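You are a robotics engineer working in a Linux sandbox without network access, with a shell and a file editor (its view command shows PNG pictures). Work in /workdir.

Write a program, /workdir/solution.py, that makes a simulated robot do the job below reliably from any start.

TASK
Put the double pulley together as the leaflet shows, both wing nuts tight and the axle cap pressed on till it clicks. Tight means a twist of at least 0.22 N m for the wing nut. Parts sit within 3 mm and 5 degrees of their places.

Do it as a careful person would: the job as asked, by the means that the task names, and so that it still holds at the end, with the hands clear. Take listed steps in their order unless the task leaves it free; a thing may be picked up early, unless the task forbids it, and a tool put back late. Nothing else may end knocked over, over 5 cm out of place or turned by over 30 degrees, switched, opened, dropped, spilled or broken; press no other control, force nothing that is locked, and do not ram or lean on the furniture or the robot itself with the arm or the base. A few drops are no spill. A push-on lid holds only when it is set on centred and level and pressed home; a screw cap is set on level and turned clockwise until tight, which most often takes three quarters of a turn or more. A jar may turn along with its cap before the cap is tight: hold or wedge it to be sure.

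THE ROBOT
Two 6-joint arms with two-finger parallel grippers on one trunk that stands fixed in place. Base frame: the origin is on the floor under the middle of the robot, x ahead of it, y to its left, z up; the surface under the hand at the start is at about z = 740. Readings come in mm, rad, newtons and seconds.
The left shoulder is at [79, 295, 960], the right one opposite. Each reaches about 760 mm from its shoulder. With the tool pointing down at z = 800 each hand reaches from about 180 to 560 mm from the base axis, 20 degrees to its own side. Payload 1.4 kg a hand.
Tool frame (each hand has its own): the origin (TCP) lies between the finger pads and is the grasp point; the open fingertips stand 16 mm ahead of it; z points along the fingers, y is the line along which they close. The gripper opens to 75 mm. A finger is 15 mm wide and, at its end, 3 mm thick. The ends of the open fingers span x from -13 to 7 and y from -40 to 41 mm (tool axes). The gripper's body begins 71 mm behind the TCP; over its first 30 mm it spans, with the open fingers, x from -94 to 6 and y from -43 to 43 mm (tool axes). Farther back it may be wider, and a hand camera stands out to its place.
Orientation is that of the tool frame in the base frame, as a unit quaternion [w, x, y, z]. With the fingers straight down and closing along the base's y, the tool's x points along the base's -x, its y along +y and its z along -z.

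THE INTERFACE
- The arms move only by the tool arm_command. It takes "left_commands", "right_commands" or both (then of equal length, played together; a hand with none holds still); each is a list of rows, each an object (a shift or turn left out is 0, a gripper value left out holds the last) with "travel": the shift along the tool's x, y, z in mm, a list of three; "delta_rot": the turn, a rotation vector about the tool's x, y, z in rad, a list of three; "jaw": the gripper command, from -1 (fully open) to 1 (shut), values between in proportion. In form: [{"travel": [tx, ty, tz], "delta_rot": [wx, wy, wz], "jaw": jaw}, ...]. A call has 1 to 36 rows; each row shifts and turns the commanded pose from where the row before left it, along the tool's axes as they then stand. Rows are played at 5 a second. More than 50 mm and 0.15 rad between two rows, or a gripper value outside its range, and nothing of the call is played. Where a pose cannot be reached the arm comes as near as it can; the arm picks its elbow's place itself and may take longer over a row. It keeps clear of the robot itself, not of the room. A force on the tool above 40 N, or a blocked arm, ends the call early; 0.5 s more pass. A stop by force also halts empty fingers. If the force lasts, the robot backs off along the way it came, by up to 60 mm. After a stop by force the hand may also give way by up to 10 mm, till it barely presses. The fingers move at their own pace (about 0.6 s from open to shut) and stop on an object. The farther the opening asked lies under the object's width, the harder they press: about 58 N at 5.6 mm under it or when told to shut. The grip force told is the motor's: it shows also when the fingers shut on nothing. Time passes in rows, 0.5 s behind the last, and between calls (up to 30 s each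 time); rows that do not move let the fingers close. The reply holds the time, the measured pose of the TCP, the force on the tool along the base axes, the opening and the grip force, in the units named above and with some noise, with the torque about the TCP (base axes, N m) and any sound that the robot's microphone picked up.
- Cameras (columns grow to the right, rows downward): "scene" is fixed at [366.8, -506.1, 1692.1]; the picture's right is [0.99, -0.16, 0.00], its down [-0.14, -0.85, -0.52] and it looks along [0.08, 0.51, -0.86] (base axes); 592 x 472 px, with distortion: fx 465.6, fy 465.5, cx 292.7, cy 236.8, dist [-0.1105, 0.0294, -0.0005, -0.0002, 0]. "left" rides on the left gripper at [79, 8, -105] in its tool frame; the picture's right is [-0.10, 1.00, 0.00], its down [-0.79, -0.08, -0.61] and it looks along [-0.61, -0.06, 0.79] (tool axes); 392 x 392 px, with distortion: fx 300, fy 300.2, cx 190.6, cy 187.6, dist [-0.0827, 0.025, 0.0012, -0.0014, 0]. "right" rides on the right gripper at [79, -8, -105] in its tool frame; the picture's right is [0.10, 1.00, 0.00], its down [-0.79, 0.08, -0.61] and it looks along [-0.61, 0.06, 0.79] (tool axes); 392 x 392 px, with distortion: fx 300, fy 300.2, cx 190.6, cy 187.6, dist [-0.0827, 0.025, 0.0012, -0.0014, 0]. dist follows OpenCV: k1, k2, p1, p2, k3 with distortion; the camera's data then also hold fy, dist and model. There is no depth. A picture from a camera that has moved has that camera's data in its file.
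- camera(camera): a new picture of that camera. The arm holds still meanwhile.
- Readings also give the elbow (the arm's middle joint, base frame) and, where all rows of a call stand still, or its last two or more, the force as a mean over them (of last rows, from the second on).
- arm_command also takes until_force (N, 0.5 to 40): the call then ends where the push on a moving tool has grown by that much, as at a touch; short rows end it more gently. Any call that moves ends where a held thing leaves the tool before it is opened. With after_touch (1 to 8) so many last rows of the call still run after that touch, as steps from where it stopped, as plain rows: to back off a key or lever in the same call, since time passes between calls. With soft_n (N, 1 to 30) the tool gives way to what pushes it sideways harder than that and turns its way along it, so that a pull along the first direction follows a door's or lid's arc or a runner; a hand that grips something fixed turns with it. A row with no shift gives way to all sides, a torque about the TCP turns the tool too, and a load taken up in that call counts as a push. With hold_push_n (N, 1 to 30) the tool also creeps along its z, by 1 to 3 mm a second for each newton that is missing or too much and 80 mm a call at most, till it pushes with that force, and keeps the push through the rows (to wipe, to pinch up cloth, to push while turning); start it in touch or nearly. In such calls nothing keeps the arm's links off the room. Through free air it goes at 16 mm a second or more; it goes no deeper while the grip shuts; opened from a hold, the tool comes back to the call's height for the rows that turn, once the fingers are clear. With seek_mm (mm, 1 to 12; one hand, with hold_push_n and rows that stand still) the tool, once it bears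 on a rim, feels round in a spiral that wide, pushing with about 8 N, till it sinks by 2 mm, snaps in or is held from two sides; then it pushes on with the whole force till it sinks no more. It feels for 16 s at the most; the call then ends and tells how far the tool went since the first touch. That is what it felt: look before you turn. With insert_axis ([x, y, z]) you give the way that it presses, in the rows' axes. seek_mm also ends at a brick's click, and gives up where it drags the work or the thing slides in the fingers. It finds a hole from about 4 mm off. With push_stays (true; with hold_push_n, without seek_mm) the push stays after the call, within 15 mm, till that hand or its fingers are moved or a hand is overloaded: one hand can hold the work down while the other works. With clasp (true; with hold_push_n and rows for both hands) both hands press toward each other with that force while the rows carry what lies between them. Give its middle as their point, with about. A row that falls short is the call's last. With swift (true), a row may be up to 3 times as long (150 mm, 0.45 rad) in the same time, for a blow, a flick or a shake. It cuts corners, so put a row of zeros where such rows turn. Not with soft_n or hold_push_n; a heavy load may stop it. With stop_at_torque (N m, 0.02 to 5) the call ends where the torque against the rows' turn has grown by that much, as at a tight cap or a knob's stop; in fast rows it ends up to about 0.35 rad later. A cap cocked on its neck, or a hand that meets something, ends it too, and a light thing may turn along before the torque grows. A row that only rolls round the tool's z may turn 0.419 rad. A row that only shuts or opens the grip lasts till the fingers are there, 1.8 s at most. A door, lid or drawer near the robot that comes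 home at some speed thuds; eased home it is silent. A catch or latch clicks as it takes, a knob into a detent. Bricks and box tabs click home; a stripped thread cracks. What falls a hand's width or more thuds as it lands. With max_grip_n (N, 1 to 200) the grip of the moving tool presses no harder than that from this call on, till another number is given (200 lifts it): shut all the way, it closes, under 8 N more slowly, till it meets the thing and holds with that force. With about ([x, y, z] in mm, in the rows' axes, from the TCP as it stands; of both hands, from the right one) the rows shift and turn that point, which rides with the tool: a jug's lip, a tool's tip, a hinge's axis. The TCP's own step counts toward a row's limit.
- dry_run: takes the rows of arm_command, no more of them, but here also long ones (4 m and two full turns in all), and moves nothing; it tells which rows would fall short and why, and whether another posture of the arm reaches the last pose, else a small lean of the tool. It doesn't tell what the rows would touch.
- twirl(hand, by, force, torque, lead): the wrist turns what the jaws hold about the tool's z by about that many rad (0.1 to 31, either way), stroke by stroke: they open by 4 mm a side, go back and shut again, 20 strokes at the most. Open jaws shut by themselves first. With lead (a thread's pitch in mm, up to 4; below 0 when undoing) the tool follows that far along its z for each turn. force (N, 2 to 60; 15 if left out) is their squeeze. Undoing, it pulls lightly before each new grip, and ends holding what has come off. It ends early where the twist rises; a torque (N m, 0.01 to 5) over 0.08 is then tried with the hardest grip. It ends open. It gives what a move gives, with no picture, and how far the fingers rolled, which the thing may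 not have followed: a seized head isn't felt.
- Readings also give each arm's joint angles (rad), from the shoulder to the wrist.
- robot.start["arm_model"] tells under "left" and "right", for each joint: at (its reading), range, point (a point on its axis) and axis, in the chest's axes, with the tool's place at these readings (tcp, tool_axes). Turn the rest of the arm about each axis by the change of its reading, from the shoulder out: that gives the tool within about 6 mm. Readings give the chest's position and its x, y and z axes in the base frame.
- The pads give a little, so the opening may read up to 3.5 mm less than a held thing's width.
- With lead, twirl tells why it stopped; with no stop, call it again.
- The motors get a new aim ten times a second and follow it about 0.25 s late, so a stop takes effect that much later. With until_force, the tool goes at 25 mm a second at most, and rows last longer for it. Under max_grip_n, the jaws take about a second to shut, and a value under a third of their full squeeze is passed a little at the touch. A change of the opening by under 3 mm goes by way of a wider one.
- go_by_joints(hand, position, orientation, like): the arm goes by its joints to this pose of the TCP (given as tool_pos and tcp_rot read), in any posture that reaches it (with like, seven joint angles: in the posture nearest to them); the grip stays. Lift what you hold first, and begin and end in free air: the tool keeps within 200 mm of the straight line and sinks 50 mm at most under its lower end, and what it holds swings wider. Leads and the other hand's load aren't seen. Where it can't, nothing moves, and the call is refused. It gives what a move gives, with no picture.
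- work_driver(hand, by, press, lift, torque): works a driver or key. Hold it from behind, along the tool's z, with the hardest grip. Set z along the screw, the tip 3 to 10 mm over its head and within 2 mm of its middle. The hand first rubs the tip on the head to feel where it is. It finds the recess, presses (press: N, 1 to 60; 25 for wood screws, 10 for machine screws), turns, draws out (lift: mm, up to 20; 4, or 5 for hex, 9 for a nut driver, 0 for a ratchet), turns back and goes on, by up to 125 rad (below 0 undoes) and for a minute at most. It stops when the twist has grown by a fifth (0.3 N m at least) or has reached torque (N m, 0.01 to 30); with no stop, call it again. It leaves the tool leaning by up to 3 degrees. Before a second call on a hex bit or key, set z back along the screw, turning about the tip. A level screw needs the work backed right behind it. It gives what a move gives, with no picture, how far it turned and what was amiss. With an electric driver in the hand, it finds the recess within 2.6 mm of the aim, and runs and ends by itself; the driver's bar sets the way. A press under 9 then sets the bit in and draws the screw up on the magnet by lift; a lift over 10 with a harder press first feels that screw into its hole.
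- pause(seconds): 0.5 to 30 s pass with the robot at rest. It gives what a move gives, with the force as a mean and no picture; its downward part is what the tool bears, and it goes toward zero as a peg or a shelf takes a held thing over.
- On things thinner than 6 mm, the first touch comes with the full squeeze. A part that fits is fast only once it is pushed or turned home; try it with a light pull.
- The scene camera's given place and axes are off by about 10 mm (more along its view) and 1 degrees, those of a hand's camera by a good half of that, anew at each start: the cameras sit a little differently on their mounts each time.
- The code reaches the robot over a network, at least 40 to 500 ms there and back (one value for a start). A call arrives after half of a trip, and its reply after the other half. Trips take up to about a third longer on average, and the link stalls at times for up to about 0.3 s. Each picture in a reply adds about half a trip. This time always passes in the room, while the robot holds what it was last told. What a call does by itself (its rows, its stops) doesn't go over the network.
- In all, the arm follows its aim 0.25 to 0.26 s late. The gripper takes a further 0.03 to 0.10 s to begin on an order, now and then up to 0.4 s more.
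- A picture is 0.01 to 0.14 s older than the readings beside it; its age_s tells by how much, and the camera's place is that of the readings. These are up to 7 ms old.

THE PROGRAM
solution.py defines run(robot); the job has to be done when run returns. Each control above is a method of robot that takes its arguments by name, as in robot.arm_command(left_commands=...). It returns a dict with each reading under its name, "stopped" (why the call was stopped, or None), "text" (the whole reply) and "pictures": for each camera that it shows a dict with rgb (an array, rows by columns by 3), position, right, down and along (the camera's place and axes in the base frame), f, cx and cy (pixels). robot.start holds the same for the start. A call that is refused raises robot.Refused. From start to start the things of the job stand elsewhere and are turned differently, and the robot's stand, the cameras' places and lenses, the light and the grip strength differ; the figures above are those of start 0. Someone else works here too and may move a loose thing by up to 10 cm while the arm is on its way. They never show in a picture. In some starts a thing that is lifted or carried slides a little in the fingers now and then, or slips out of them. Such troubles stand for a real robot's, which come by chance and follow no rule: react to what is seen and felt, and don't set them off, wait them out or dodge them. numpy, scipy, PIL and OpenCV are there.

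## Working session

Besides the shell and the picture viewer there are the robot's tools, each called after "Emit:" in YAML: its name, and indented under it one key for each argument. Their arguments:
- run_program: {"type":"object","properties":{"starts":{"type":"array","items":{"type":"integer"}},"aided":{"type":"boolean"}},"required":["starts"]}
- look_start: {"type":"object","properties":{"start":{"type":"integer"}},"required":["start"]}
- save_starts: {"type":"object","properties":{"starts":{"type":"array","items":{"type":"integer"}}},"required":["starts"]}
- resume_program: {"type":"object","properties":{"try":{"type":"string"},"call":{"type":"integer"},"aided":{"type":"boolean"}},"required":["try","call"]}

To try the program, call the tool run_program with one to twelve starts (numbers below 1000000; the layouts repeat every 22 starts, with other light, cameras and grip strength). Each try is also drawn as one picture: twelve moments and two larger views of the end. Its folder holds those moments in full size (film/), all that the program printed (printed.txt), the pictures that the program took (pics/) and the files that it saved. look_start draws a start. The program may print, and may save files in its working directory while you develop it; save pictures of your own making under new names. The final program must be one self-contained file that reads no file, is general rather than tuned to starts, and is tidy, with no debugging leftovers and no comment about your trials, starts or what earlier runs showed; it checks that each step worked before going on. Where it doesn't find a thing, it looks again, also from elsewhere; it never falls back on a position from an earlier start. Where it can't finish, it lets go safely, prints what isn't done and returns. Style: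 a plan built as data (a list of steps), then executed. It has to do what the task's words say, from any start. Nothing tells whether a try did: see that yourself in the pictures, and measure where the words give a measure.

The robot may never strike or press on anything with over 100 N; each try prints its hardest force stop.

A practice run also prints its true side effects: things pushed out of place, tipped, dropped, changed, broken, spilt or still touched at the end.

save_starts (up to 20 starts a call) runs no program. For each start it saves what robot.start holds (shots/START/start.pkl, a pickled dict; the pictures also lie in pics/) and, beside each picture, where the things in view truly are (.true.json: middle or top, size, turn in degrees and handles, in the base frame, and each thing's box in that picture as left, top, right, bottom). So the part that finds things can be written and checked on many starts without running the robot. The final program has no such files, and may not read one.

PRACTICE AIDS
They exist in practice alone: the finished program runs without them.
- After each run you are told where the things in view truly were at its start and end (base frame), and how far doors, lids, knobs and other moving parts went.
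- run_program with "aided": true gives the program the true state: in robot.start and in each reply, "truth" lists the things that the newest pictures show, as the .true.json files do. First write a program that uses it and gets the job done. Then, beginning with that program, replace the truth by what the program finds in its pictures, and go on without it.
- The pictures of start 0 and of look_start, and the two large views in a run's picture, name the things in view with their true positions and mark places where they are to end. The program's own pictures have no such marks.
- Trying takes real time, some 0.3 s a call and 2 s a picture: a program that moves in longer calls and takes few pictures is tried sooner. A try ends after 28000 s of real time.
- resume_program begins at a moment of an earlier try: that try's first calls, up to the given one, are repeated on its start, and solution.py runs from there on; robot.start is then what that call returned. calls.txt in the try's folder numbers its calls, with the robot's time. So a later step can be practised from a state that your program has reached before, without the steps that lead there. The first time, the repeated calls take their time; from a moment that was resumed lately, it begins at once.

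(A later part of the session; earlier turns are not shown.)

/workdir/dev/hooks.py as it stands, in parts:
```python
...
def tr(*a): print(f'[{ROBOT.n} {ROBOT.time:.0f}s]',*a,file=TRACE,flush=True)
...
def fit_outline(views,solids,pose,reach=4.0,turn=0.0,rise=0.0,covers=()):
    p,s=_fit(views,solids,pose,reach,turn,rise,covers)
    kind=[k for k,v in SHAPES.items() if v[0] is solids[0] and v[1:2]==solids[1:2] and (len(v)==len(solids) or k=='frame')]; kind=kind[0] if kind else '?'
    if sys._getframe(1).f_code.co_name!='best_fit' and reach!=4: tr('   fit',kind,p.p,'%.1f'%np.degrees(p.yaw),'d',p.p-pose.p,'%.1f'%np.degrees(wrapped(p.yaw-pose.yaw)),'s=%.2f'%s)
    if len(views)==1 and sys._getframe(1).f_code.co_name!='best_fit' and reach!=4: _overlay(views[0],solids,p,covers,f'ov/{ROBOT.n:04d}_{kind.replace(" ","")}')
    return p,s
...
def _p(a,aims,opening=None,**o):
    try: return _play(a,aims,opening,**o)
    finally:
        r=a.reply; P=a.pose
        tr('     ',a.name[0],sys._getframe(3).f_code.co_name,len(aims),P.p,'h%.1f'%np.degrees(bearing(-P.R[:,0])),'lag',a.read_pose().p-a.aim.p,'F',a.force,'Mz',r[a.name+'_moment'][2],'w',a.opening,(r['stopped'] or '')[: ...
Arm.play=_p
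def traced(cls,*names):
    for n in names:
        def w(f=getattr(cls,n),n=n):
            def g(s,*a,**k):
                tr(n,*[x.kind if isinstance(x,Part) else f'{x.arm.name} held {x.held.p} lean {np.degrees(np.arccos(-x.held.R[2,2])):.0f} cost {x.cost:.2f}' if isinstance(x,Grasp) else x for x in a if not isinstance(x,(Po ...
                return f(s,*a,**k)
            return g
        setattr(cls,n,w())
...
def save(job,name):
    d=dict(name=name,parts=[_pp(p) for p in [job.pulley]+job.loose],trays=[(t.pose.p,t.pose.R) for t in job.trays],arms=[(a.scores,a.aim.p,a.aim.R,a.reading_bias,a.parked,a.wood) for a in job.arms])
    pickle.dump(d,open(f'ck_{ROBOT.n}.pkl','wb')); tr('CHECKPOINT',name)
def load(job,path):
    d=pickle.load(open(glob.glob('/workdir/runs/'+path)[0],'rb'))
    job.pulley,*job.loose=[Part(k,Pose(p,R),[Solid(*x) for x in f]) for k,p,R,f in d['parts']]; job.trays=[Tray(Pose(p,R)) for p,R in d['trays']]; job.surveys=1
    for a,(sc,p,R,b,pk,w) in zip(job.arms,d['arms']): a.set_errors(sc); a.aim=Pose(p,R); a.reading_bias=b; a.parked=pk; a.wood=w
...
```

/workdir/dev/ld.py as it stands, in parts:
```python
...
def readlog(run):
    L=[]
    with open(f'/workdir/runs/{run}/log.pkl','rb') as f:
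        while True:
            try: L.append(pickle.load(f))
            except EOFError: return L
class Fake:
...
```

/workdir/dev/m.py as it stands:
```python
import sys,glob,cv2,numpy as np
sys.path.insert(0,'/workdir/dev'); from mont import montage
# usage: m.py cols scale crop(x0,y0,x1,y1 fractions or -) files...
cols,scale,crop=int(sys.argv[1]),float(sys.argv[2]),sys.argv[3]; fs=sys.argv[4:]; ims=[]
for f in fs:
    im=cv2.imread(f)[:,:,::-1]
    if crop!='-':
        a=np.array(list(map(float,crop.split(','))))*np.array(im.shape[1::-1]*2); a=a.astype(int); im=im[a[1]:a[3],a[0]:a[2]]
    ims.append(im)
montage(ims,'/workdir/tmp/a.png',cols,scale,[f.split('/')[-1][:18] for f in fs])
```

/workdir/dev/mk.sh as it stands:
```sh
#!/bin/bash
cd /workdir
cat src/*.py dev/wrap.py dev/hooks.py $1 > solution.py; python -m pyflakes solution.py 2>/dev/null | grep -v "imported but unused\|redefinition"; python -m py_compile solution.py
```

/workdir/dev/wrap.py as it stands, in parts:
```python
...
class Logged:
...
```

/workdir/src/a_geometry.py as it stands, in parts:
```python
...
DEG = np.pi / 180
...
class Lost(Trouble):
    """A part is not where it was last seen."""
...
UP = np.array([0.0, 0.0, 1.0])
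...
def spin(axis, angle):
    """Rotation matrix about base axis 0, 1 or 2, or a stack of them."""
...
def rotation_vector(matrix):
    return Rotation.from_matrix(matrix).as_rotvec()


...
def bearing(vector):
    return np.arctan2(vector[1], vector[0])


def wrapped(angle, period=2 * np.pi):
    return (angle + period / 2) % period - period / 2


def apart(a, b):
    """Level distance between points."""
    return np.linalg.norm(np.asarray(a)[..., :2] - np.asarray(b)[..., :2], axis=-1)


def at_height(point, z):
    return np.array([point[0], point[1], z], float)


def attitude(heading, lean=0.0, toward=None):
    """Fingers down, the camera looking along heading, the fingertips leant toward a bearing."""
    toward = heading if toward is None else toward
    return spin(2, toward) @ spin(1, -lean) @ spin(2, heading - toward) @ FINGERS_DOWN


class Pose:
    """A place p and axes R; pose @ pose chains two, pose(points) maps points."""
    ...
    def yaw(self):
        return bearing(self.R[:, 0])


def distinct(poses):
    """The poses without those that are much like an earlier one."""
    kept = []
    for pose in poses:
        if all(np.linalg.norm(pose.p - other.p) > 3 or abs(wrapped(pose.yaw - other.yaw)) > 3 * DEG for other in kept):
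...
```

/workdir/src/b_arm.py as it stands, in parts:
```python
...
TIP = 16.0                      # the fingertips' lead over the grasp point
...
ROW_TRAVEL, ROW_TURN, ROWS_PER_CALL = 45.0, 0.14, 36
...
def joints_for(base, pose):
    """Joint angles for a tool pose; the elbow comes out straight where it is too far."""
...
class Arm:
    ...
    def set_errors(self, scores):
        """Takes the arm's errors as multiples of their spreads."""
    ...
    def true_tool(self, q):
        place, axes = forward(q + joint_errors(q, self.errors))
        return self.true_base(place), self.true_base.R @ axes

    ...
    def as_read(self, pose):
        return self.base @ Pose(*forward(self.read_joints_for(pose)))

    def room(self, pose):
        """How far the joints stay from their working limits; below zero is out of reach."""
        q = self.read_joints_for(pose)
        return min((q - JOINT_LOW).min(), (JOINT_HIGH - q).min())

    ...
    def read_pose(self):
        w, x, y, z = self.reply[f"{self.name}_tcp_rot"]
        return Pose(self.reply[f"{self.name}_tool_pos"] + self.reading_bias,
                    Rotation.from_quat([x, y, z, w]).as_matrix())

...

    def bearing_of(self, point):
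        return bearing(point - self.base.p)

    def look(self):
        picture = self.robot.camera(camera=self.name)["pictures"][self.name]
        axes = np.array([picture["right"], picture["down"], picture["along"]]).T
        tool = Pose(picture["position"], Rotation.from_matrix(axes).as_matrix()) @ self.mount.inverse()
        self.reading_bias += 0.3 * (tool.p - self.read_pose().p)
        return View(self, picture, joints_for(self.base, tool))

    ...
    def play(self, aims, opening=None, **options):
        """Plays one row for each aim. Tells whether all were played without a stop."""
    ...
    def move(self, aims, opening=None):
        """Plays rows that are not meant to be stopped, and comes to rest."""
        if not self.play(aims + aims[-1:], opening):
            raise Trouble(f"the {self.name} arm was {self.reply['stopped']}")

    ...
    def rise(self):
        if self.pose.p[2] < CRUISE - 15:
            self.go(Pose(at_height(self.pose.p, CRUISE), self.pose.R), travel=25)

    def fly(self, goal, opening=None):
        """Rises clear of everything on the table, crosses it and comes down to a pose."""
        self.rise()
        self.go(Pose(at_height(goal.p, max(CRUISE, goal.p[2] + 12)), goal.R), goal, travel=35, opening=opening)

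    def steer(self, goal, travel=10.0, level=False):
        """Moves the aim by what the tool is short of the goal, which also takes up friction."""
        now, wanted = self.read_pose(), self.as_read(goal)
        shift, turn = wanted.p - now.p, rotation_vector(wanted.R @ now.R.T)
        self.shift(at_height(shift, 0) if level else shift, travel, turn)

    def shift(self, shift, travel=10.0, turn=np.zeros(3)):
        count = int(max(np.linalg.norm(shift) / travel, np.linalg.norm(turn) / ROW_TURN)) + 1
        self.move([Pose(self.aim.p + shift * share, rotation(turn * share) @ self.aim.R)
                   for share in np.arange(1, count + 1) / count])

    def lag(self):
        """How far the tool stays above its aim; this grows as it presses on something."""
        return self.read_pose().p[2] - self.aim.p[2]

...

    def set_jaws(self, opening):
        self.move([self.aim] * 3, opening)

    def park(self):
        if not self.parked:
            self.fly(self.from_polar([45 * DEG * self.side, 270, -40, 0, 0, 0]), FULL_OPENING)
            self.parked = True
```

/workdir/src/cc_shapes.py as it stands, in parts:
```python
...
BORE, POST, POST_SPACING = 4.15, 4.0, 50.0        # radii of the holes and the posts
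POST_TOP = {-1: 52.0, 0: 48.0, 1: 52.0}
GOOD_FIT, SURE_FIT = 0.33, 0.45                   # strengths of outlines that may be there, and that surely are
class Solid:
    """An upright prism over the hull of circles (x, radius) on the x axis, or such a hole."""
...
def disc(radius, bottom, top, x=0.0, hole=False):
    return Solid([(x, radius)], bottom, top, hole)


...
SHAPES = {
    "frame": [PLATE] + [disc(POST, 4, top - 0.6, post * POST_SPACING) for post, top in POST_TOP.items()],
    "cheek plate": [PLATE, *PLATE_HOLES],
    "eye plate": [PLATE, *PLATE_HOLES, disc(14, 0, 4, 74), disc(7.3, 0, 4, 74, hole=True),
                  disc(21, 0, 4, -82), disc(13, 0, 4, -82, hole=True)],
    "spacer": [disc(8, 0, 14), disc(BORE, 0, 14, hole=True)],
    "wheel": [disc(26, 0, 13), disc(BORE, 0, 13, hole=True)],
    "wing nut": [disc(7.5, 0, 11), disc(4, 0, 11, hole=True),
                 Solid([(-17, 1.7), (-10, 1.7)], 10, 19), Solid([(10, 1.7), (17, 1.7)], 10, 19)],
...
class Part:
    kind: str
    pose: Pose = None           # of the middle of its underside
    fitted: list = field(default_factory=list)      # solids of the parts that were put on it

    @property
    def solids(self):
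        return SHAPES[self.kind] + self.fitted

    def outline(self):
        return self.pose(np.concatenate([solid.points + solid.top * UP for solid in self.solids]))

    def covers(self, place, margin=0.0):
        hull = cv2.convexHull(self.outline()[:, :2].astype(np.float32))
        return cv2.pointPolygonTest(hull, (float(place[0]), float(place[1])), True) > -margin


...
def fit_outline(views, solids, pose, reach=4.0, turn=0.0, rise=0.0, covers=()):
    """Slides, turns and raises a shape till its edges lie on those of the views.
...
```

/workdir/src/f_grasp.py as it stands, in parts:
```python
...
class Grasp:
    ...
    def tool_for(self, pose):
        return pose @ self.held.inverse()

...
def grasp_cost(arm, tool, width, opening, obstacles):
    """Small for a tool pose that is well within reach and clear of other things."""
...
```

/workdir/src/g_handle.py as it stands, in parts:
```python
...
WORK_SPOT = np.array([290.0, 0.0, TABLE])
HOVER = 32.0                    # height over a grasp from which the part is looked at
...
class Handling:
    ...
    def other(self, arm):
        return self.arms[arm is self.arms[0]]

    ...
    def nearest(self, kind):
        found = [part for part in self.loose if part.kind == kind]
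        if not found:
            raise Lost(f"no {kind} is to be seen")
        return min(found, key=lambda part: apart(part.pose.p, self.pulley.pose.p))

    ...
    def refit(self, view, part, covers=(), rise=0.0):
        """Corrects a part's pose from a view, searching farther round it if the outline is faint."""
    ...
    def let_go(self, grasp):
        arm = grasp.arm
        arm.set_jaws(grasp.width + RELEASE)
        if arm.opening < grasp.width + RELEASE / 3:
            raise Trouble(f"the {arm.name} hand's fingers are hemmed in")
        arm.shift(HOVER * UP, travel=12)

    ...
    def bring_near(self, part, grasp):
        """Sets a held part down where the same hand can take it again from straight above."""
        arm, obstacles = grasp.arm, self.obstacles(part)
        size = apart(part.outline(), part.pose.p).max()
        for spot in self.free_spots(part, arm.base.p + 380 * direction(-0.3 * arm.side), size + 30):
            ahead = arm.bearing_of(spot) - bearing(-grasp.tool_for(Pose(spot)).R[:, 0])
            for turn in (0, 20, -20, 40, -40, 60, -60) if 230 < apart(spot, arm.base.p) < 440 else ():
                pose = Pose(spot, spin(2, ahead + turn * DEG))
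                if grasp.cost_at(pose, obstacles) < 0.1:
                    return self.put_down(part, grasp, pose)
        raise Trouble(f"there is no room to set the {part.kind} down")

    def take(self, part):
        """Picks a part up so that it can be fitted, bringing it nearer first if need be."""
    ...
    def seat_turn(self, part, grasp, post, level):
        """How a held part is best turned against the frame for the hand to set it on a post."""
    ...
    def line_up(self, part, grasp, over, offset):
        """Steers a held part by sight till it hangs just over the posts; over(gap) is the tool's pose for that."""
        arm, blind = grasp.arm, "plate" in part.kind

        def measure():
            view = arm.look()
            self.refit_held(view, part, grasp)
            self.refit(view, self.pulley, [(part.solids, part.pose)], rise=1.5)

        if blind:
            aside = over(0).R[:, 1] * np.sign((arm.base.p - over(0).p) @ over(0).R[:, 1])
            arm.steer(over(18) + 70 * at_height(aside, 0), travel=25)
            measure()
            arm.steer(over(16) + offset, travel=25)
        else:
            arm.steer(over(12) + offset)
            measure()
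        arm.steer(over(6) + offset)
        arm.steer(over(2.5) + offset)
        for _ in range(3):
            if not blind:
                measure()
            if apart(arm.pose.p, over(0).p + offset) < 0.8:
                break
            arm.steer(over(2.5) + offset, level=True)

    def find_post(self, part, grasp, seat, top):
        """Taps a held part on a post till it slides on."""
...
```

```bash
cd /workdir; head -24 tmp/top.txt; ls runs | tail -n 2; cut -c1-220 runs/014*/trace.txt
```

```text
top - 10:31:17 up  4:23,  0 users,  load average: 0.02, 0.01, 0.00
Tasks: 79 total, 1 running, 78 sleep, 0 d-sleep, 0 stopped, 0 zombie
%Cpu(s):  0.0 us,  2.3 sy,  0.0 ni, 95.3 id,  0.0 wa,  0.0 hi,  0.0 si,  2.3 st 
MiB Mem :   3984.7 total,   3788.5 free,    274.3 used,     91.8 buff/cache     
MiB Swap:      0.0 total,      0.0 free,      0.0 used.   3710.4 avail Mem 

  PID USER      PR  NI    VIRT    RES    SHR S  %CPU  %MEM     TIME+ COMMAND
    1 root      10 -10   65800  13236   9960 S   0.0   0.3   0:47.69 process_a+
    2 root      20   0       0      0      0 S   0.0   0.0   0:00.00 kthreadd
    3 root      20   0       0      0      0 S   0.0   0.0   0:00.00 pool_work+
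    4 root       0 -20       0      0      0 I   0.0   0.0   0:00.00 kworker/R+
    5 root       0 -20       0      0      0 I   0.0   0.0   0:00.00 kworker/R+
top - 10:32:17 up  4:24,  0 users,  load average: 0.04, 0.02, 0.00
Tasks: 83 total, 1 running, 82 sleep, 0 d-sleep, 0 stopped, 0 zombie
%Cpu(s):  0.0 us,  2.4 sy,  0.0 ni, 97.6 id,  0.0 wa,  0.0 hi,  0.0 si,  0.0 st 
MiB Mem :   3984.7 total,   3563.9 free,    369.4 used,    274.2 buff/cache     
MiB Swap:      0.0 total,      0.0 free,      0.0 used.   3615.3 avail Mem 

  PID USER      PR  NI    VIRT    RES    SHR S  %CPU  %MEM     TIME+ COMMAND
    1 root      10 -10   65884  13272   9960 S   0.0   0.3   0:47.86 process_a+
    2 root      20   0       0      0      0 S   0.0   0.0   0:00.00 kthreadd
    3 root      20   0       0      0      0 S   0.0   0.0   0:00.00 pool_work+
    4 root       0 -20       0      0      0 I   0.0   0.0   0:00.00 kworker/R+
    5 root       0 -20       0      0      0 I   0.0   0.0   0:00.00 kworker/R+
013_start9
014_start4
[0 0s] pick_up wing nut right held [ 0.74 -0.   16.61] lean 6 cost 0.77
[1 687s]       r fly 30 [516.76 -95.56 791.88] h59.8 lag [-0.8   0.99  3.31] F [-1.2  0.2  0.5] Mz 0.0 w 34.1  
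[2 687s]    fit wing nut [518.34 -94.22 740.  ] 58.4 d [0.3 1.4 0. ] -1.6 s=0.55
[3 689s]       r steer 3 [517.78 -95.85 772.12] h59.0 lag [-0.73  0.09  2.85] F [ 0.2 -0.5  0.5] Mz 0.02 w 34.1  
[4 691s]       r steer 2 [517.72 -94.72 760.99] h58.2 lag [-0.85  0.45  1.2 ] F [-0.9 -0.8  0. ] Mz 0.03 w 34.1  
[5 692s]       r touch_down 3 [519.1  -94.43 759.63] h58.3 lag [0.55 0.75 3.9 ] F [ 0.6 -0.8 -0.5] Mz 0.01 w 34.1  
[6 694s]       r touch_down 3 [518.8  -94.53 756.85] h58.3 lag [0.25 0.65 5.1 ] F [-1.4  0.3  0.6] Mz 0.02 w 34.1  
[7 696s]       r pick_up 4 [518.89 -94.12 756.93] h58.3 lag [0.35 1.05 5.2 ] F [0.3 0.3 0.8] Mz -0.02 w 14.8  
[8 698s]       r rise 7 [518.72 -93.21 849.73] h58.4 lag [-0.14  0.95 -0.21] F [-1.2  0.4 -0.2] Mz -0.01 w 14.8  
[9 702s]       r fly 16 [287.51 -37.62 835.63] h138.8 lag [0.67 0.45 0.19] F [-0.9 -0.2  0.2] Mz -0.01 w 14.8  
[9 702s] line_up wing nut right held [ 2.15  0.   16.54] lean 6 cost 0.77 [0. 0. 0.]
[10 703s]       r steer 3 [286.17 -37.52 822.11] h139.1 lag [0.1  0.93 0.85] F [-0.3 -0.4  1.4] Mz -0.04 w 14.8  
[11 703s]    fit wing nut [287.7 -38.2 805.7] 136.9 d [ 0.9  -0.95  0.  ] -2.3 s=0.53
[11 703s]    fit frame [288.56  10.29 741.8 ] 88.8 d [ 0.41 -1.36  1.  ] 0.1 s=0.51
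[12 706s]       r steer 2 [286.63 -38.49 815.8 ] h141.0 lag [0.55 1.06 0.23] F [-1.7  0.   0.1] Mz -0.06 w 14.8  
[13 707s]       r steer 2 [286.17 -37.66 813.84] h141.8 lag [0.37 1.89 1.13] F [-0.1  0.4  0.4] Mz 0.0 w 14.8  
[14 707s]    fit wing nut [287.14 -38.9  796.93] 141.8 d [-0.15 -0.05  0.  ] 2.3 s=0.58
[14 707s]    fit frame [287.86  10.33 741.6 ] 88.9 d [-0.7   0.03 -0.2 ] 0.2 s=0.52
[15 710s]       r run 6 [286.08 -38.83 805.5 ] h141.7 lag [0.25 0.8  4.26] F [ 0.2 -1.1  4.2] Mz 0.0 w 14.8  
[15 710s] GAP -4.764498013407206 [ 0.12 -0.48 -4.76]
[16 710s]    fit frame [288.06  10.63 741.6 ] 88.9 d [0.2 0.3 0. ] -0.0 s=0.52
[16 710s] TRUTH [('pulley frame', [289.0, 11.0, 766.0], 89.0, [740.0, 792.0]), ('wing nut', [288.0, -39.0, 797.0], 141.0, [787.0, 807.0])]
[17 713s]       r run 4 [285.21 -40.22 820.23] h141.7 lag [-0.59 -0.78 -5.1 ] F [-0.2 -1.3 -0.4] Mz 0.0 w 14.8  
[17 713s] line_up wing nut right held [ 3.36  0.26 16.4 ] lean 6 cost 0.77 [0. 0. 0.]
[18 714s]       r steer 2 [285.82 -37.76 822.77] h139.8 lag [-0.92 -0.48 -4.6 ] F [-0.3 -1.1 -1. ] Mz 0.02 w 14.8  
[19 714s]    fit wing nut [287.21 -39.35 806.34] 139.0 d [ 0.   -0.15  0.  ] -0.8 s=0.58
[19 714s]    fit frame [284.55   8.18 741.9 ] 88.6 d [-3.51 -2.44  0.3 ] -0.3 s=0.48
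[20 716s]       r steer 2 [283.97 -39.26 818.82] h139.7 lag [ 0.88  0.54 -2.26] F [-0.4 -0.2 -0.2] Mz 0.0 w 14.8  
[21 718s]       r steer 2 [282.29 -40.04 814.58] h139.7 lag [ 0.87  0.86 -0.69] F [-0.4  0.2  0.3] Mz 0.02 w 14.8  
[22 718s]    fit wing nut [283.14 -41.22 797.93] 139.0 d [-0.05  0.05  0.  ] 0.0 s=0.58
[22 718s]    fit frame [284.75   7.68 741.9 ] 88.7 d [ 0.2 -0.5  0. ] 0.2 s=0.52
[23 720s]       r steer 2 [282.04 -41.18 814.12] h139.7 lag [ 0.15  0.64 -1.19] F [-1.1  1.2 -0.4] Mz 0.04 w 14.8  
[24 720s]    fit wing nut [283.   -42.59 797.52] 139.1 d [ 0.05 -0.1   0.  ] 0.2 s=0.58
[24 720s]    fit frame [285.3    6.99 742.1 ] 88.7 d [ 0.55 -0.69  0.2 ] -0.1 s=0.51
[25 722s]       r steer 2 [282.31 -41.82 814.3 ] h139.9 lag [-0.72  0.31 -1.07] F [-0.2 -1.   0.5] Mz -0.03 w 14.8  
[26 722s]    fit wing nut [283.48 -42.94 798.17] 139.3 d [0.   0.15 0.  ] 0.0 s=0.58
[26 722s]    fit frame [285.65   6.59 742.1 ] 88.6 d [ 0.35 -0.4   0.  ] -0.0 s=0.51
[27 724s]       r steer 2 [283.64 -40.84 814.6 ] h139.8 lag [-0.47  1.59 -0.7 ] F [-0.4 -0.9 -0.7] Mz 0.01 w 14.8  
[28 726s]       r run 6 [284.73 -40.09 810.06] h139.7 lag [0.63 2.39 6.64] F [-0.6 -0.6  5.1] Mz 0.01 w 14.8  
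[28 726s] GAP -0.7078508762889442 [ 1.25  1.95 -0.71]
[29 726s]    fit frame [285.85   6.35 741.6 ] 88.5 d [ 0.2  -0.25 -0.5 ] -0.1 s=0.51
[29 726s] TRUTH [('pulley frame', [287.0, 7.0, 766.0], 89.0, [740.0, 792.0]), ('wing nut', [285.0, -40.0, 802.0], 139.0, [792.0, 812.0])]
[30 729s]       r run 4 [282.9  -42.3  822.95] h139.7 lag [-1.19 -0.   -4.62] F [ 0.1  0.7 -0.3] Mz -0.02 w 14.8  
[30 729s] line_up wing nut right held [ 3.39  0.3  16.4 ] lean 6 cost 0.77 [0. 0. 0.]
[31 730s]       r steer 2 [282.53 -42.13 823.04] h139.4 lag [-2.27  0.15 -3.88] F [ 0.4 -0.3 -1. ] Mz 0.02 w 14.8  
[32 730s]    fit wing nut [283.46 -43.4  806.36] 139.6 d [0.05 0.   0.  ] 0.8 s=0.58
[32 730s]    fit frame [285.41   6.89 742.3 ] 88.7 d [-0.44  0.54  0.7 ] 0.2 s=0.51
[33 733s]       r steer 2 [285.55 -39.42 821.86] h139.2 lag [0.08 2.45 1.14] F [-0.8 -0.1  0.5] Mz -0.03 w 14.8  
[34 734s]       r steer 2 [282.92 -41.83 812.85] h139.0 lag [-0.25  2.37  0.56] F [ 0.3 -0.4  0.5] Mz 0.04 w 14.8  
[35 734s]    fit wing nut [283.91 -43.14 796.1 ] 138.4 d [ 0.   -0.05  0.  ] -0.8 s=0.57
[35 734s]    fit frame [285.62   6.6  741.8 ] 88.6 d [ 0.21 -0.29 -0.5 ] -0.1 s=0.52
[36 737s]       r run 6 [283.25 -42.21 805.63] h138.7 lag [0.04 2.09 3.7 ] F [-0.7  0.6  4.6] Mz 0.07 w 14.8  
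[36 737s] GAP -4.8378263189010795 [-0.14 -0.22 -4.84]
[37 737s]    fit frame [285.42   7.   741.8 ] 88.5 d [-0.2  0.4  0. ] -0.1 s=0.50
[37 737s] TRUTH [('pulley frame', [287.0, 7.0, 766.0], 88.0, [740.0, 792.0]), ('wing nut', [285.0, -43.0, 797.0], 138.0, [787.0, 807.0])]
[38 740s]       r run 7 [281.74 -43.04 805.28] h94.0 lag [-1.53  1.28  3.28] F [-1.2 -1.2  1.8] Mz 0.01 w 14.8  
[39 743s]       r run 7 [280.25 -44.25 805.12] h49.3 lag [-3.03  0.05  3.04] F [-0.2 -2.6  4.2] Mz 0.07 w 14.8  
[40 745s]       r run 7 [280.78 -44.83 805.39] h4.1 lag [-2.44 -0.58  3.28] F [ 0.2 -2.1  3.2] Mz 0.03 w 14.8  
[41 747s]       r run 7 [279.79 -45.03 804.94] h-40.5 lag [-3.44 -0.76  2.78] F [-0.2 -2.   7.3] Mz 0.04 w 14.8  
[42 747s]    fit frame [285.07   5.17 740.2 ] 83.1 d [-0.35 -1.83 -1.6 ] -5.5 s=0.48
[42 747s] TRUTH [('pulley frame', [286.0, 6.0, 766.0], 83.0, [740.0, 792.0]), ('wing nut', [280.0, -44.0, 797.0], -41.0, [787.0, 807.0])]
[43 749s]       r run 2 [279.85 -45.21 805.3 ] h-40.5 lag [-3.37 -0.95 -1.86] F [ 0.5 -0.7  0.4] Mz 0.04 w 14.8  
[44 751s]       r run 4 [280.04 -45.3  805.3 ] h-40.6 lag [-3.17 -1.05 -1.86] F [ 0.2  1.1 -0.2] Mz 0.02 w 51.8  
[45 751s]    fit frame [285.5    4.98 740.5 ] 82.5 d [ 0.44 -0.19  0.3 ] -0.5 s=0.57
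[45 751s] TRUTH [('pulley frame', [286.0, 6.0, 766.0], 83.0, [740.0, 792.0]), ('wing nut', [280.0, -44.0, 797.0], -41.0, [787.0, 807.0])]
[46 758s]       r run 24 [284.05 -43.21 804.27] h137.9 lag [ 0.86  1.09 -2.72] F [-0.3  1.2 -0.9] Mz -0.01 w 51.8  
[47 759s]       r steer 2 [277.81 -45.41 802.  ] h139.4 lag [-0.29  0.25 -1.74] F [0.  0.4 0.1] Mz 0.02 w 51.8  
[48 761s]       r run 4 [277.35 -44.54 801.66] h139.7 lag [-0.79  1.15 -2.04] F [ 1.  -0.9  0.3] Mz 0.01 w 14.8  
[49 764s]       r run 13 [274.08 -45.67 801.36] h50.2 lag [-4.12  0.05 -2.39] F [ 0.  -1.7  0.2] Mz 0.03 w 14.8  
[50 768s]       r run 13 [273.21 -45.1  801.63] h-39.1 lag [-5.02  0.61 -2.24] F [-1.4 -1.1 -0.5] Mz 0.05 w 14.6  
[51 770s]       r run 4 [273.19 -45.09 801.7 ] h-40.0 lag [-5.02  0.61 -2.14] F [-0.6  0.4 -0.4] Mz 0.0 w 51.7  
[52 770s]    fit frame [283.35   3.82 740.9 ] 77.9 d [-2.16 -1.16  0.4 ] -4.6 s=0.50
[52 770s] TRUTH [('pulley frame', [283.0, 5.0, 766.0], 78.0, [740.0, 792.0]), ('wing nut', [273.0, -44.0, 796.0], 140.0, [786.0, 806.0])]
[53 776s]       r run 24 [278.28 -45.84 800.76] h138.9 lag [ 0.13 -0.16 -3.05] F [-0.5  0.5 -0.6] Mz -0.05 w 51.7  
[54 778s]       r steer 2 [274.4  -46.14 800.23] h139.5 lag [ 1.72 -1.28 -3.87] F [0.5 0.3 0.2] Mz 0.01 w 51.7  
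[55 780s]       r run 4 [274.3  -46.05 800.2 ] h139.6 lag [ 1.62 -1.18 -3.87] F [ 1.1  0.7 -0.5] Mz 0.0 w 14.8  
[56 783s]       r run 13 [268.6  -47.63 800.57] h50.3 lag [-4.21 -2.8  -3.65] F [-0.1 -0.5  0.3] Mz 0.09 w 14.8  
[57 787s]       r run 13 [270.06 -42.6  801.6 ] h-39.2 lag [-2.74  2.31 -2.54] F [ 0.4 -0.9 -2.1] Mz 0.01 w 14.8  
[58 789s]       r run 4 [269.84 -42.91 801.45] h-39.2 lag [-2.94  2.01 -2.64] F [-0.5  0.4 -0.1] Mz 0.03 w 51.8  
[59 789s]    fit frame [284.84   3.62 741.2 ] 75.5 d [ 1.49 -0.2   0.3 ] -2.4 s=0.54
[59 789s] TRUTH [('pulley frame', [285.0, 5.0, 766.0], 75.0, [740.0, 792.0]), ('wing nut', [272.0, -43.0, 796.0], -39.0, [786.0, 806.0])]
[60 795s]       r run 24 [274.26 -45.78 800.41] h139.2 lag [ 1.56 -0.89 -3.67] F [ 0.2 -0.5 -0.3] Mz 0.02 w 51.8  
[61 796s]       r steer 2 [274.27 -45.69 800.39] h139.2 lag [ 3.53 -1.82 -4.29] F [-0.1  0.2 -0.9] Mz 0.0 w 51.8  
[62 799s]       r run 4 [273.86 -45.89 800.39] h139.3 lag [ 3.13 -2.02 -4.29] F [ 0.5  0.3 -0.2] Mz 0.0 w 14.8  
[63 802s]       r run 13 [267.48 -46.59 800.85] h50.2 lag [-3.4  -2.76 -3.98] F [-0.6 -1.2  1.1] Mz 0.06 w 14.8  
[64 806s]       r run 13 [270.02 -41.47 801.54] h-39.5 lag [-0.81  2.45 -3.14] F [-0.9  0.1 -0.7] Mz 0.01 w 14.8  
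[65 808s]       r run 4 [270.42 -41.78 801.42] h-39.9 lag [-0.41  2.15 -3.24] F [-0.5  0.2 -0.6] Mz 0.01 w 51.8  
[66 808s]    fit frame [286.1    3.86 740.7 ] 74.3 d [ 1.27  0.24 -0.5 ] -1.2 s=0.54
[66 808s] TRUTH [('pulley frame', [286.0, 6.0, 766.0], 74.0, [740.0, 792.0]), ('wing nut', [273.0, -42.0, 795.0], 143.0, [785.0, 805.0])]
[67 814s]       r run 24 [274.6  -45.38 800.21] h138.3 lag [ 3.88 -1.51 -4.52] F [ 0.2  1.1 -0.1] Mz -0.06 w 51.8  
[68 816s]       r steer 2 [274.14 -44.8  800.1 ] h138.5 lag [ 5.43 -2.04 -5.47] F [ 0.4  1.2 -1.1] Mz -0.02 w 51.8  
[69 817s]       r run 4 [273.83 -45.   800.96] h138.7 lag [ 5.13 -2.24 -4.57] F [ 1.2  0.3 -0.3] Mz -0.01 w 14.8  
[70 821s]       r run 13 [267.29 -46.1  800.79] h49.3 lag [-1.45 -3.41 -4.83] F [-1.4 -0.4  0.1] Mz 0.04 w 14.8  
[71 824s]       r run 13 [270.17 -41.13 802.36] h-40.1 lag [ 1.41  1.6  -3.13] F [-0.7 -1.2 -1. ] Mz 0.06 w 14.8  
[72 826s]       r run 4 [271.06 -41.95 802.14] h-40.5 lag [ 2.31  0.8  -3.33] F [ 0.3 -0.7 -0.5] Mz 0.02 w 51.8  
[73 826s]    fit frame [286.65   4.11 740.7 ] 73.2 d [0.55 0.25 0.  ] -1.2 s=0.55
[73 826s] TRUTH [('pulley frame', [287.0, 6.0, 766.0], 73.0, [740.0, 792.0]), ('wing nut', [272.0, -42.0, 794.0], -35.0, [784.0, 804.0])]
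[74 833s]       r run 24 [273.79 -45.29 801.  ] h137.5 lag [ 5.07 -2.51 -4.59] F [ 0.   0.2 -1.5] Mz -0.04 w 51.8  
[75 834s]       r steer 2 [273.79 -45.2  801.  ] h137.5 lag [ 6.69 -3.98 -4.67] F [ 0.5  0.6 -0.6] Mz -0.01 w 51.8  
[76 836s]       r run 4 [273.59 -44.92 800.93] h137.7 lag [ 6.49 -3.68 -4.67] F [0.8 1.4 0.2] Mz -0.07 w 14.6  
[77 840s]       r run 13 [265.76 -45.76 801.03] h48.3 lag [-1.31 -4.62 -4.64] F [ 0.3 -0.3 -0.5] Mz 0.03 w 14.6  
[78 843s]       r run 13 [268.57 -40.14 802.19] h-41.3 lag [ 1.47  1.05 -3.16] F [-1.2 -0.7  0.1] Mz 0.05 w 14.6  
[79 845s]       r run 4 [270.36 -41.38 801.67] h-41.6 lag [ 3.27 -0.15 -3.66] F [-0.4  0.3  0.1] Mz 0.03 w 51.7  
[80 845s]    fit frame [287.45   4.52 740.9 ] 71.9 d [0.79 0.41 0.2 ] -1.3 s=0.56
[80 845s] TRUTH [('pulley frame', [288.0, 6.0, 766.0], 72.0, [740.0, 792.0]), ('wing nut', [272.0, -41.0, 794.0], 148.0, [784.0, 804.0])]
[81 852s]       r run 24 [273.83 -44.49 801.34] h136.2 lag [ 6.73 -3.25 -4.36] F [ 1.4 -0.5 -0.6] Mz -0.05 w 51.7  
[82 853s]       r steer 2 [273.74 -44.49 801.34] h136.2 lag [ 8.61 -4.75 -4.12] F [0.6 0.7 0. ] Mz 0.0 w 51.7  
[83 855s]       r run 4 [273.28 -44.32 801.61] h136.4 lag [ 8.11 -4.55 -3.82] F [1.8 0.9 0.3] Mz -0.08 w 14.5  
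[84 858s]       r run 13 [264.13 -46.24 801.52] h47.3 lag [-0.87 -6.67 -3.97] F [-1.2 -1.1  0.3] Mz 0.02 w 14.5  
[85 862s]       r run 13 [267.54 -40.43 803.12] h-42.3 lag [ 2.48 -0.87 -1.89] F [ 1.  -1.6  0.2] Mz 0.01 w 14.4  
[86 864s]       r run 4 [268.59 -41.28 803.13] h-42.5 lag [ 3.58 -1.77 -1.89] F [ 0.1 -0.1 -0.2] Mz 0.0 w 52.4  
[87 864s]    fit frame [289.55   2.67 740.9 ] 68.5 d [ 2.1  -1.85  0.  ] -3.4 s=0.52
[87 864s] TRUTH [('pulley frame', [289.0, 4.0, 766.0], 69.0, [740.0, 792.0]), ('wing nut', [271.0, -42.0, 793.0], -28.0, [783.0, 803.0])]
[87 864s] CHECKPOINT x
```

```bash
cd /workdir; stat -c '%y %n' runs/014_start4/ov/0002* runs/014_start4/ov/0045* runs/014_start4/ov/0087* | cut -c12-19,36-; head -3 runs/014_start4/calls.txt | cut -c1-200; tail -n 2 runs/014_start4/calls.txt | cut -c1-200; python dev/m.py 4 0.75 0.2,0.05,0.8,0.6 runs/014_start4/ov/00{02,11}_wingnut.jpg runs/014_start4/ov/0011_frame.jpg runs/014_start4/ov/00{16_tap,42_turned,45_open,59_open,87_open}.jpg
```

```text
11:04:14 runs/014_start4/ov/0002_wingnut.jpg
11:09:08 runs/014_start4/ov/0045_frame.jpg
11:09:08 runs/014_start4/ov/0045_open.jpg
11:18:19 runs/014_start4/ov/0087_frame.jpg
11:18:19 runs/014_start4/ov/0087_open.jpg
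1 5.2 s arm_command
2 11.7 s arm_command
3 12.0 s camera
442 863.5 s arm_command
443 863.9 s camera
```

View /workdir/tmp/a.png

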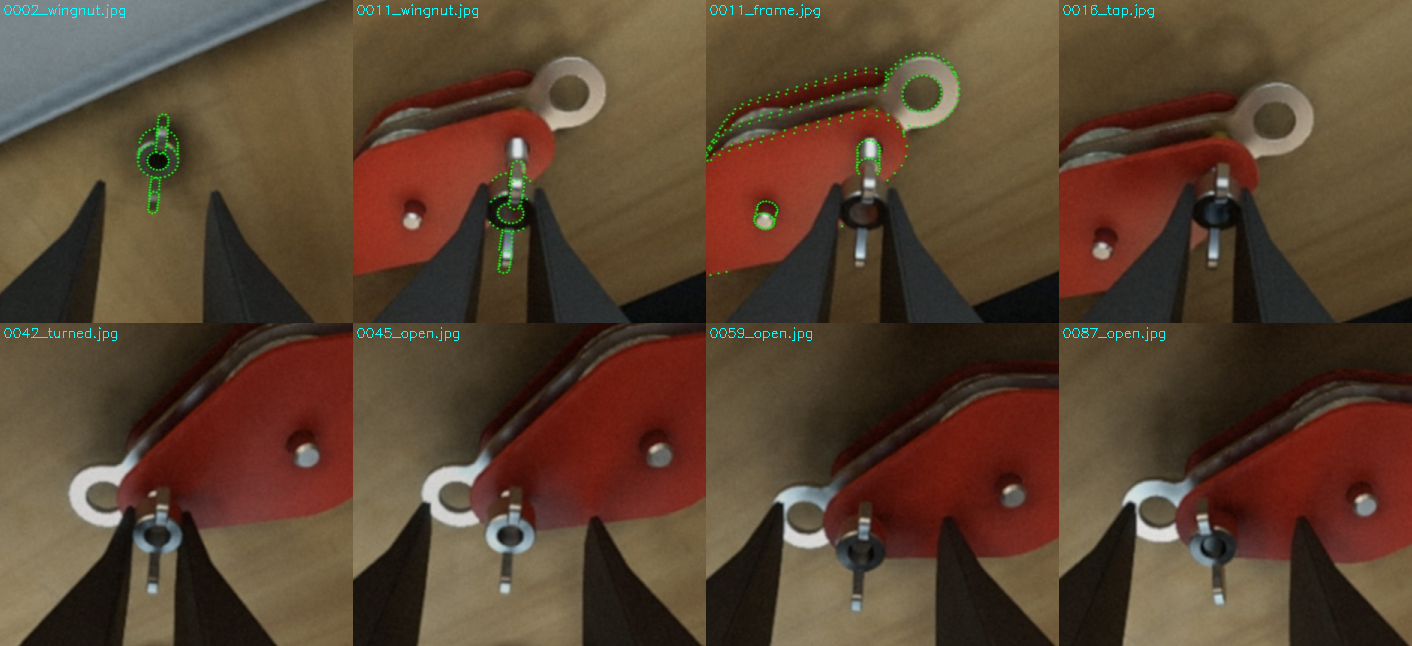

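```bash
cd /workdir; python - <<'E'
p='src/cc_shapes.py'; s=open(p).read()
s=s.replace("disc(7.5, 0, 11)","disc(7.9, 0, 11)")
open(p,'w').write(s)
p='src/b_arm.py'; s=open(p).read()
s=s.replace('''    def set_jaws(self, opening):
        self.move([self.aim] * 3, opening)
''','''    def set_jaws(self, opening):
        self.move([self.aim], opening)

    def twist(self, centre, start, end, opening, step, **options):
        """Sets the jaws, then turns the upright hand about a point from one heading to another."""
        headings = np.linspace(start, end, int(abs(end - start) / step) + 2)[1:]
        aims = [self.as_read(Pose(centre, attitude(heading))) for heading in headings]
        return self.play([self.aim] + aims + aims[-1:], opening, swift=step > ROW_TURN, **options)
''')
s=s.replace('''    def bearing_of(self, point):''','''    @property
    def torque(self):
        """With which something resists a clockwise turn of the hand."""
        return self.reply[f"{self.name}_moment"][2]

    def bearing_of(self, point):''')
s=s.replace('''        return bearing(self.R[:, 0])
''','''        return bearing(self.R[:, 0])
''')
open(p,'w').write(s)
p='src/a_geometry.py'; s=open(p).read()
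s=s.replace('''        return bearing(self.R[:, 0])
''','''        return bearing(self.R[:, 0])

    @property
    def heading(self):
        """Of a tool: the way that its camera looks."""
        return bearing(self.R[:, 1]) - np.pi / 2
''')
open(p,'w').write(s)
p='src/g_handle.py'; s=open(p).read()
s=s.replace("bearing(-grasp.tool_for(Pose(spot)).R[:, 0])","grasp.tool_for(Pose(spot)).heading")
s=s.replace('''            aside = over(0).R[:, 1] * np.sign((arm.base.p - over(0).p) @ over(0).R[:, 1])
''','''            aside = over(0).R[:, 1] * np.sign(over(0).R[0, 1])
''')
open(p,'w').write(s)
E
cat > src/h_fasten.py <<'E'


# --------------------------------------------------------------------------- nuts and cap

STACK_TOP, NUT_START = 40.0, 47.0       # levels of the cheek plate's face and of a nut that is just set on
TIGHT = 0.35                            # N m
WING_ROOM = 52.0                        # opening at which the fingers pass round the wings


class Assembly(Handling):
    """Adds the skills that fasten the pulley."""

    def on_post(self, post, level=0.0):
        return self.pulley.pose([post * POST_SPACING, 0, level])

    def see_nut(self, arm, post):
        """The level of the nut on a post and the bearing of its wings."""
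        view = arm.look()
        self.refit(view, self.pulley, rise=1.5)

        def fit(level, wings):
            return fit_outline([view], SHAPES["wing nut"], Pose(self.on_post(post, level), spin(2, wings)), 0.5, 6 * DEG)

        level, wings = max(product(np.arange(STACK_TOP, NUT_START + 1), np.arange(0, 180, 12) * DEG), key=lambda guess: fit(*guess)[1])
        pose, strength = fit(level, wings)
        if strength < GOOD_FIT:
            raise Lost("the wing nut is not on its post")
        return level, pose.yaw

    def start_nut(self, post):
        """Sets a wing nut on a post and turns it into the thread."""
        part = self.nearest("wing nut")
        grasp = self.take(part)
        arm = grasp.arm
        turn = arm.bearing_of(self.on_post(post)) + 70 * DEG - grasp.tool_for(self.pulley.pose).heading
        seat = Pose([post * POST_SPACING, 0, NUT_START], spin(2, turn))
        self.find_post(part, grasp, seat, POST_TOP[post])
        start = Pose(*arm.true_tool(joints_for(arm.base, arm.aim)))
        arm.move([arm.as_read(Pose(start.p, spin(2, -angle) @ start.R)) for angle in np.linspace(0, 150, 20)[1:] * DEG])
        arm.shift(4 * UP)
        self.let_go(grasp)
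        self.see_nut(arm, post)
        self.loose.remove(part)

    def hold_ring(self, arm, end):
        """Grips the eye plate's ring at one end, leaning well out of the other hand's way."""
        ring = max(self.pulley.fitted, key=lambda solid: end * solid.circles[:, 0].mean() * (not solid.hole))
        (x, radius), inward = ring.circles[0], self.pulley.pose.yaw + (np.pi if end > 0 else 0)
        tips, obstacles = self.pulley.pose([x - 4 * end, 0, ring.bottom - 7]), self.obstacles(self.pulley)
        poses = [Pose(tips, attitude(inward, lean * DEG)) @ Pose([0, 0, -TIP]) for lean in (50, 47, 44, 41)]
        pose = min(poses, key=lambda pose: grasp_cost(arm, pose, 2 * radius, 2 * radius + 24, obstacles))
        arm.fly(pose + 40 * UP, 2 * radius + 24)
        for height in (12, 0):
            arm.steer(pose + height * UP)
        arm.set_jaws(0)
        if abs(arm.opening - 2 * radius + 1) > 4:
            raise Lost("the fingers did not close on the eye plate's ring")

    def tighten(self, post):
        """Turns a wing nut down and tight, stroke by stroke, while the other hand holds the pulley."""
        arm = self.arms[int(self.on_post(post)[1] < self.on_post(-post)[1])]
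        holder, ahead = self.other(arm), arm.bearing_of(self.on_post(post))
        holder.park()
        arm.fly(Pose(self.on_post(post, STACK_TOP + TIP + HOVER), attitude(0.0)), WING_ROOM)
        self.refit(arm.look(), self.pulley, rise=1.5)
        self.hold_ring(holder, -post)
        level, wings = self.see_nut(arm, post)
        centre = self.on_post(post, STACK_TOP + 4 + TIP)
        start, end = ahead + 10 * DEG + wrapped(wings - ahead - 10 * DEG, np.pi), ahead - 90 * DEG
        arm.go(Pose(centre + 25 * UP, attitude(start)))
        arm.steer(Pose(centre, attitude(start)))
        for stroke in range(16):
            near = level - 0.625 * (stroke + 1) < STACK_TOP + 0.8
            if not arm.twist(centre, start, end, 0, 0.14 if near else 0.3, stop_at_torque=TIGHT):
                break
            start = arm.pose.heading + np.pi
            arm.twist(centre, end, start, WING_ROOM, 0.4)
        EXPERIMENT(self, arm, holder, centre)
        arm.set_jaws(WING_ROOM)
        arm.shift(HOVER * UP, travel=12)
        self.see_nut(arm, post)
        holder.set_jaws(holder.opening + 24)
        arm.rise()
        holder.park()
E
cat > dev/x7.py <<'E'
traced(Assembly,'pick_up','put_down','line_up','find_post','start_nut','tighten','hold_ring')
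def tt(): tr('TRUTH',[(t['name'][:6],t['centre'],t['yaw'],t['foot_top_z']) for t in ROBOT.truth or [] if t['name'] in('wing nut','pulley frame','axle cap') and apart(t['centre'],WORK_SPOT)<100])
def peek(arm,name):
    v=arm.look(); cv2.imwrite(f'ov/{ROBOT.n:04d}_{name}.jpg',cv2.resize(v.rgb,None,fx=2,fy=2,interpolation=cv2.INTER_CUBIC)[:,:,::-1]); tt()
_sn=Assembly.see_nut
def see_nut(s,a,p):
    r=_sn(s,a,p); tr('NUT',r[0],np.degrees(r[1])); tt(); return r
Assembly.see_nut=see_nut
def EXPERIMENT(job,arm,holder,centre):
    def st(): tr('STATE',np.degrees(arm.pose.heading),np.degrees(arm.read_pose().heading-arm.aim.heading),arm.reply[arm.name+'_moment'],holder.name,arm.reply[holder.name+'_force'],arm.reply[holder.name+'_moment'],arm.reply['text'][:60]); 
    st(); peek(arm,'stop'); arm.move([arm.aim]*2); st()
    for k in range(8):
        if arm.torque>0.6 or arm.room(arm.pose)<0.05: break
        arm.shift(np.zeros(3),turn=-3*DEG*UP); st()
    peek(arm,'more')
    arm.shift(np.zeros(3),turn=rotation_vector(arm.read_pose().R@arm.aim.R.T)); st()
def run(robot):
    global ROBOT
    ROBOT=robot=Logged(robot); job=Assembly(robot); load(job,'013_start4/ck_356.pkl')
    def go(f,*a):
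        try: f(*a); save(job,f.__name__)
        except Exception as e: tr('FAILED',traceback.format_exc()); print('failed',f.__name__); return True
    def cap():
        part=job.nearest('cap'); grasp=job.take(part); arm=grasp.arm
        seat=Pose([0,0,40],spin(2,job.seat_turn(part,grasp,0,40)))
        over=lambda gap: grasp.tool_for(job.pulley.pose@Pose(at_height(seat.p,48+gap),seat.R))
        arm.fly(over(26))
        for k in range(4):
            job.line_up(part,grasp,over,np.zeros(3)); arm.shift(-(arm.pose.p[2]-over(-8).p[2])*UP,travel=2.5); gap=arm.pose.p[2]-over(0).p[2]; tr('GAP',arm.pose.p-over(0).p); peek(arm,'tap')
            if gap<-2 or k==3: break
            arm.shift(24*UP)
        for k in range(7):
            arm.shift(-5*UP,travel=2.6); tr('GAP',arm.pose.p-over(0).p,arm.reply['text'][-150:])
        peek(arm,'pressed'); arm.shift(36*UP,travel=6) if 0 else arm.shift((arm.lag()+1)*UP); job.let_go(grasp); peek(arm,'capfree')
    go(job.start_nut,-1) or go(job.tighten,-1); 
    for a in job.arms: a.set_jaws(max(40,a.opening+20)); a.rise()
    go(cap)
    for a in job.arms: a.park()
E
sed -i "s/f_code.co_name!='best_fit' and reach!=4/f_code.co_name!='best_fit' and reach not in(4,0.5)/g" dev/hooks.py
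python - <<'E'
p='/workdir/dev/hooks.py'; s=open(p).read()
s=s.replace("'h%.1f'%np.degrees(bearing(-P.R[:,0]))","'h%.1f'%np.degrees(P.heading)").replace("if 'sound' in l or","if 'sound' in l.lower() or 'click' in l or").replace("[l for l in r['text']","[l[:200] for l in r['text']")
open(p,'w').write(s)
E
dev/mk.sh dev/x7.py; python - <<'E'
exec(open('/workdir/dev/ld.py').read())
import time
L=readlog('014_start4'); print(L[5][2]['text']); print(L[5][2].keys())
d=pickle.load(open('runs/013_start4/ck_356.pkl','rb')); r=Fake(L[0][2]); job=Assembly(r)
job.pulley,*job.loose=[Part(k,Pose(p,R),[Solid(*x) for x in f]) for k,p,R,f in d['parts']]
for a,(sc,p,R,b,pk,w) in zip(job.arms,d['arms']): a.set_errors(sc); a.wood=w
a=job.arms[1]
for i,P in((45,(285.5,5,82.5)),(66,(286,3.9,74.3)),(87,(289.5,2.7,68.5))):
    a.reply=L[i-1][2]; r.next=L[i][2]; job.pulley.pose=Pose([P[0],P[1],741],spin(2,P[2]*DEG)); t=time.time(); l,w=job.see_nut(a,-1); print(l+job.pulley.pose.p[2],w/DEG,time.time()-t,job.pulley.pose.p)
E
```

```text
time: 692.1
left_tool_pos: [249.8, 490.0, 919.1]
left_tcp_rot: [-0.008, -0.378, 0.926, 0.001]
left_force: [0.2, -0.8, 0.4]
left_moment: [0.0, 0.05, 0.0]
left_width: 74.9
left_gripper_force: 0.1
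left_joint angles: [-0.78, 0.194, 0.0, 1.859, 1.103, 1.578, -0.005]
left_elbow: [110.1, 350.1, 1219.1]
right_tool_pos: [518.3, -85.9, 762.1]
right_tcp_rot: [0.072, -0.476, 0.876, 0.023]
right_force: [0.6, -0.8, -0.5]
right_moment: [0.0, -0.01, 0.01]
right_width: 34.1
right_gripper_force: 0.0
right_joint angles: [0.464, 1.171, 0.0, 0.864, 0.963, 1.52, -0.527]
right_elbow: [295.0, -181.9, 1063.0]
right joints allow a turn about the tool's z of: [2.618, -1.571]
chest position: [0.0, 0.2, 960.0]
chest axes: [[1.0, 0.0, 0.0], [0.0, 1.0, 0.0], [0.0, 0.0, 1.0]]
dict_keys(['stopped', 'text', 'time', 'left_tool_pos', 'left_tcp_rot', 'left_force', 'left_moment', 'left_width', 'left_gripper_force', 'left_joint angles', 'left_elbow', 'right_tool_pos', 'right_tcp_rot', 'right_force', 'right_moment', 'right_width', 'right_gripper_force', 'right_joint angles', 'right_elbow', "right joints allow a turn about the tool's z of", 'chest position', 'chest axes', 'truth', 'pictures'])
787.5 138.69937440868273 1.0237360000610352 [285.48   4.98 740.5 ]
785.7 143.20337418858816 0.9092855453491211 [286.16   3.89 740.7 ]
781.7 152.537741665787 0.930776834487915 [289.57   2.33 740.7 ]
```

Emit:
resume_program:
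  try: "013_start4"
  call: 356
  aided: true

```text
start 4: the program ran to its end; ended at 902 s after 85 calls; force stops 0; side effects: none; picture: runs/015_start4/film.png
truly, at the start (base frame, mm): pulley frame middle [425.0, 100.0, 766.0], turned 36.0 degrees; pulley wheel middle [409.0, -417.0, 746.0], turned -164.0 degrees; cheek plate middle [573.0, 341.0, 760.0], turned -77.0 degrees; eye plate middle [471.0, 319.0, 760.0], turned -77.0 degrees; brass spacer middle [299.0, -282.0, 747.0], turned 57.0 degrees; brass spacer middle [561.0, -13.0, 747.0], turned -53.0 degrees; pulley wheel middle [592.0, -265.0, 750.0], turned 165.0 degrees; brass spacer middle [485.0, -7.0, 747.0], turned 20.0 degrees; brass spacer middle [555.0, -156.0, 751.0], turned -10.0 degrees; wing nut middle [519.0, -95.0, 750.0], turned 58.0 degrees; wing nut middle [629.0, -9.0, 750.0], turned -64.0 degrees; axle cap middle [400.0, -155.0, 751.0], turned -104.0 degrees; wheel tray middle [518.0, -247.0, 747.0], turned -90.0 degrees; plate tray middle [525.0, 326.0, 749.0], turned -77.0 degrees
truly, at the end (base frame, mm): pulley frame middle [286.0, 10.0, 766.0], turned 83.0 degrees; cheek plate middle [286.0, 11.0, 778.0], turned 83.0 degrees; eye plate middle [287.0, 18.0, 760.0], turned -96.0 degrees; wing nut middle [629.0, -9.0, 750.0], turned -64.0 degrees; axle cap middle [402.0, -154.0, 751.0], turned -104.0 degrees; plate tray middle [525.0, 326.0, 749.0], turned -77.0 degrees; wheel tray middle [519.0, -246.0, 747.0], turned -90.0 degrees
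failed cap
```

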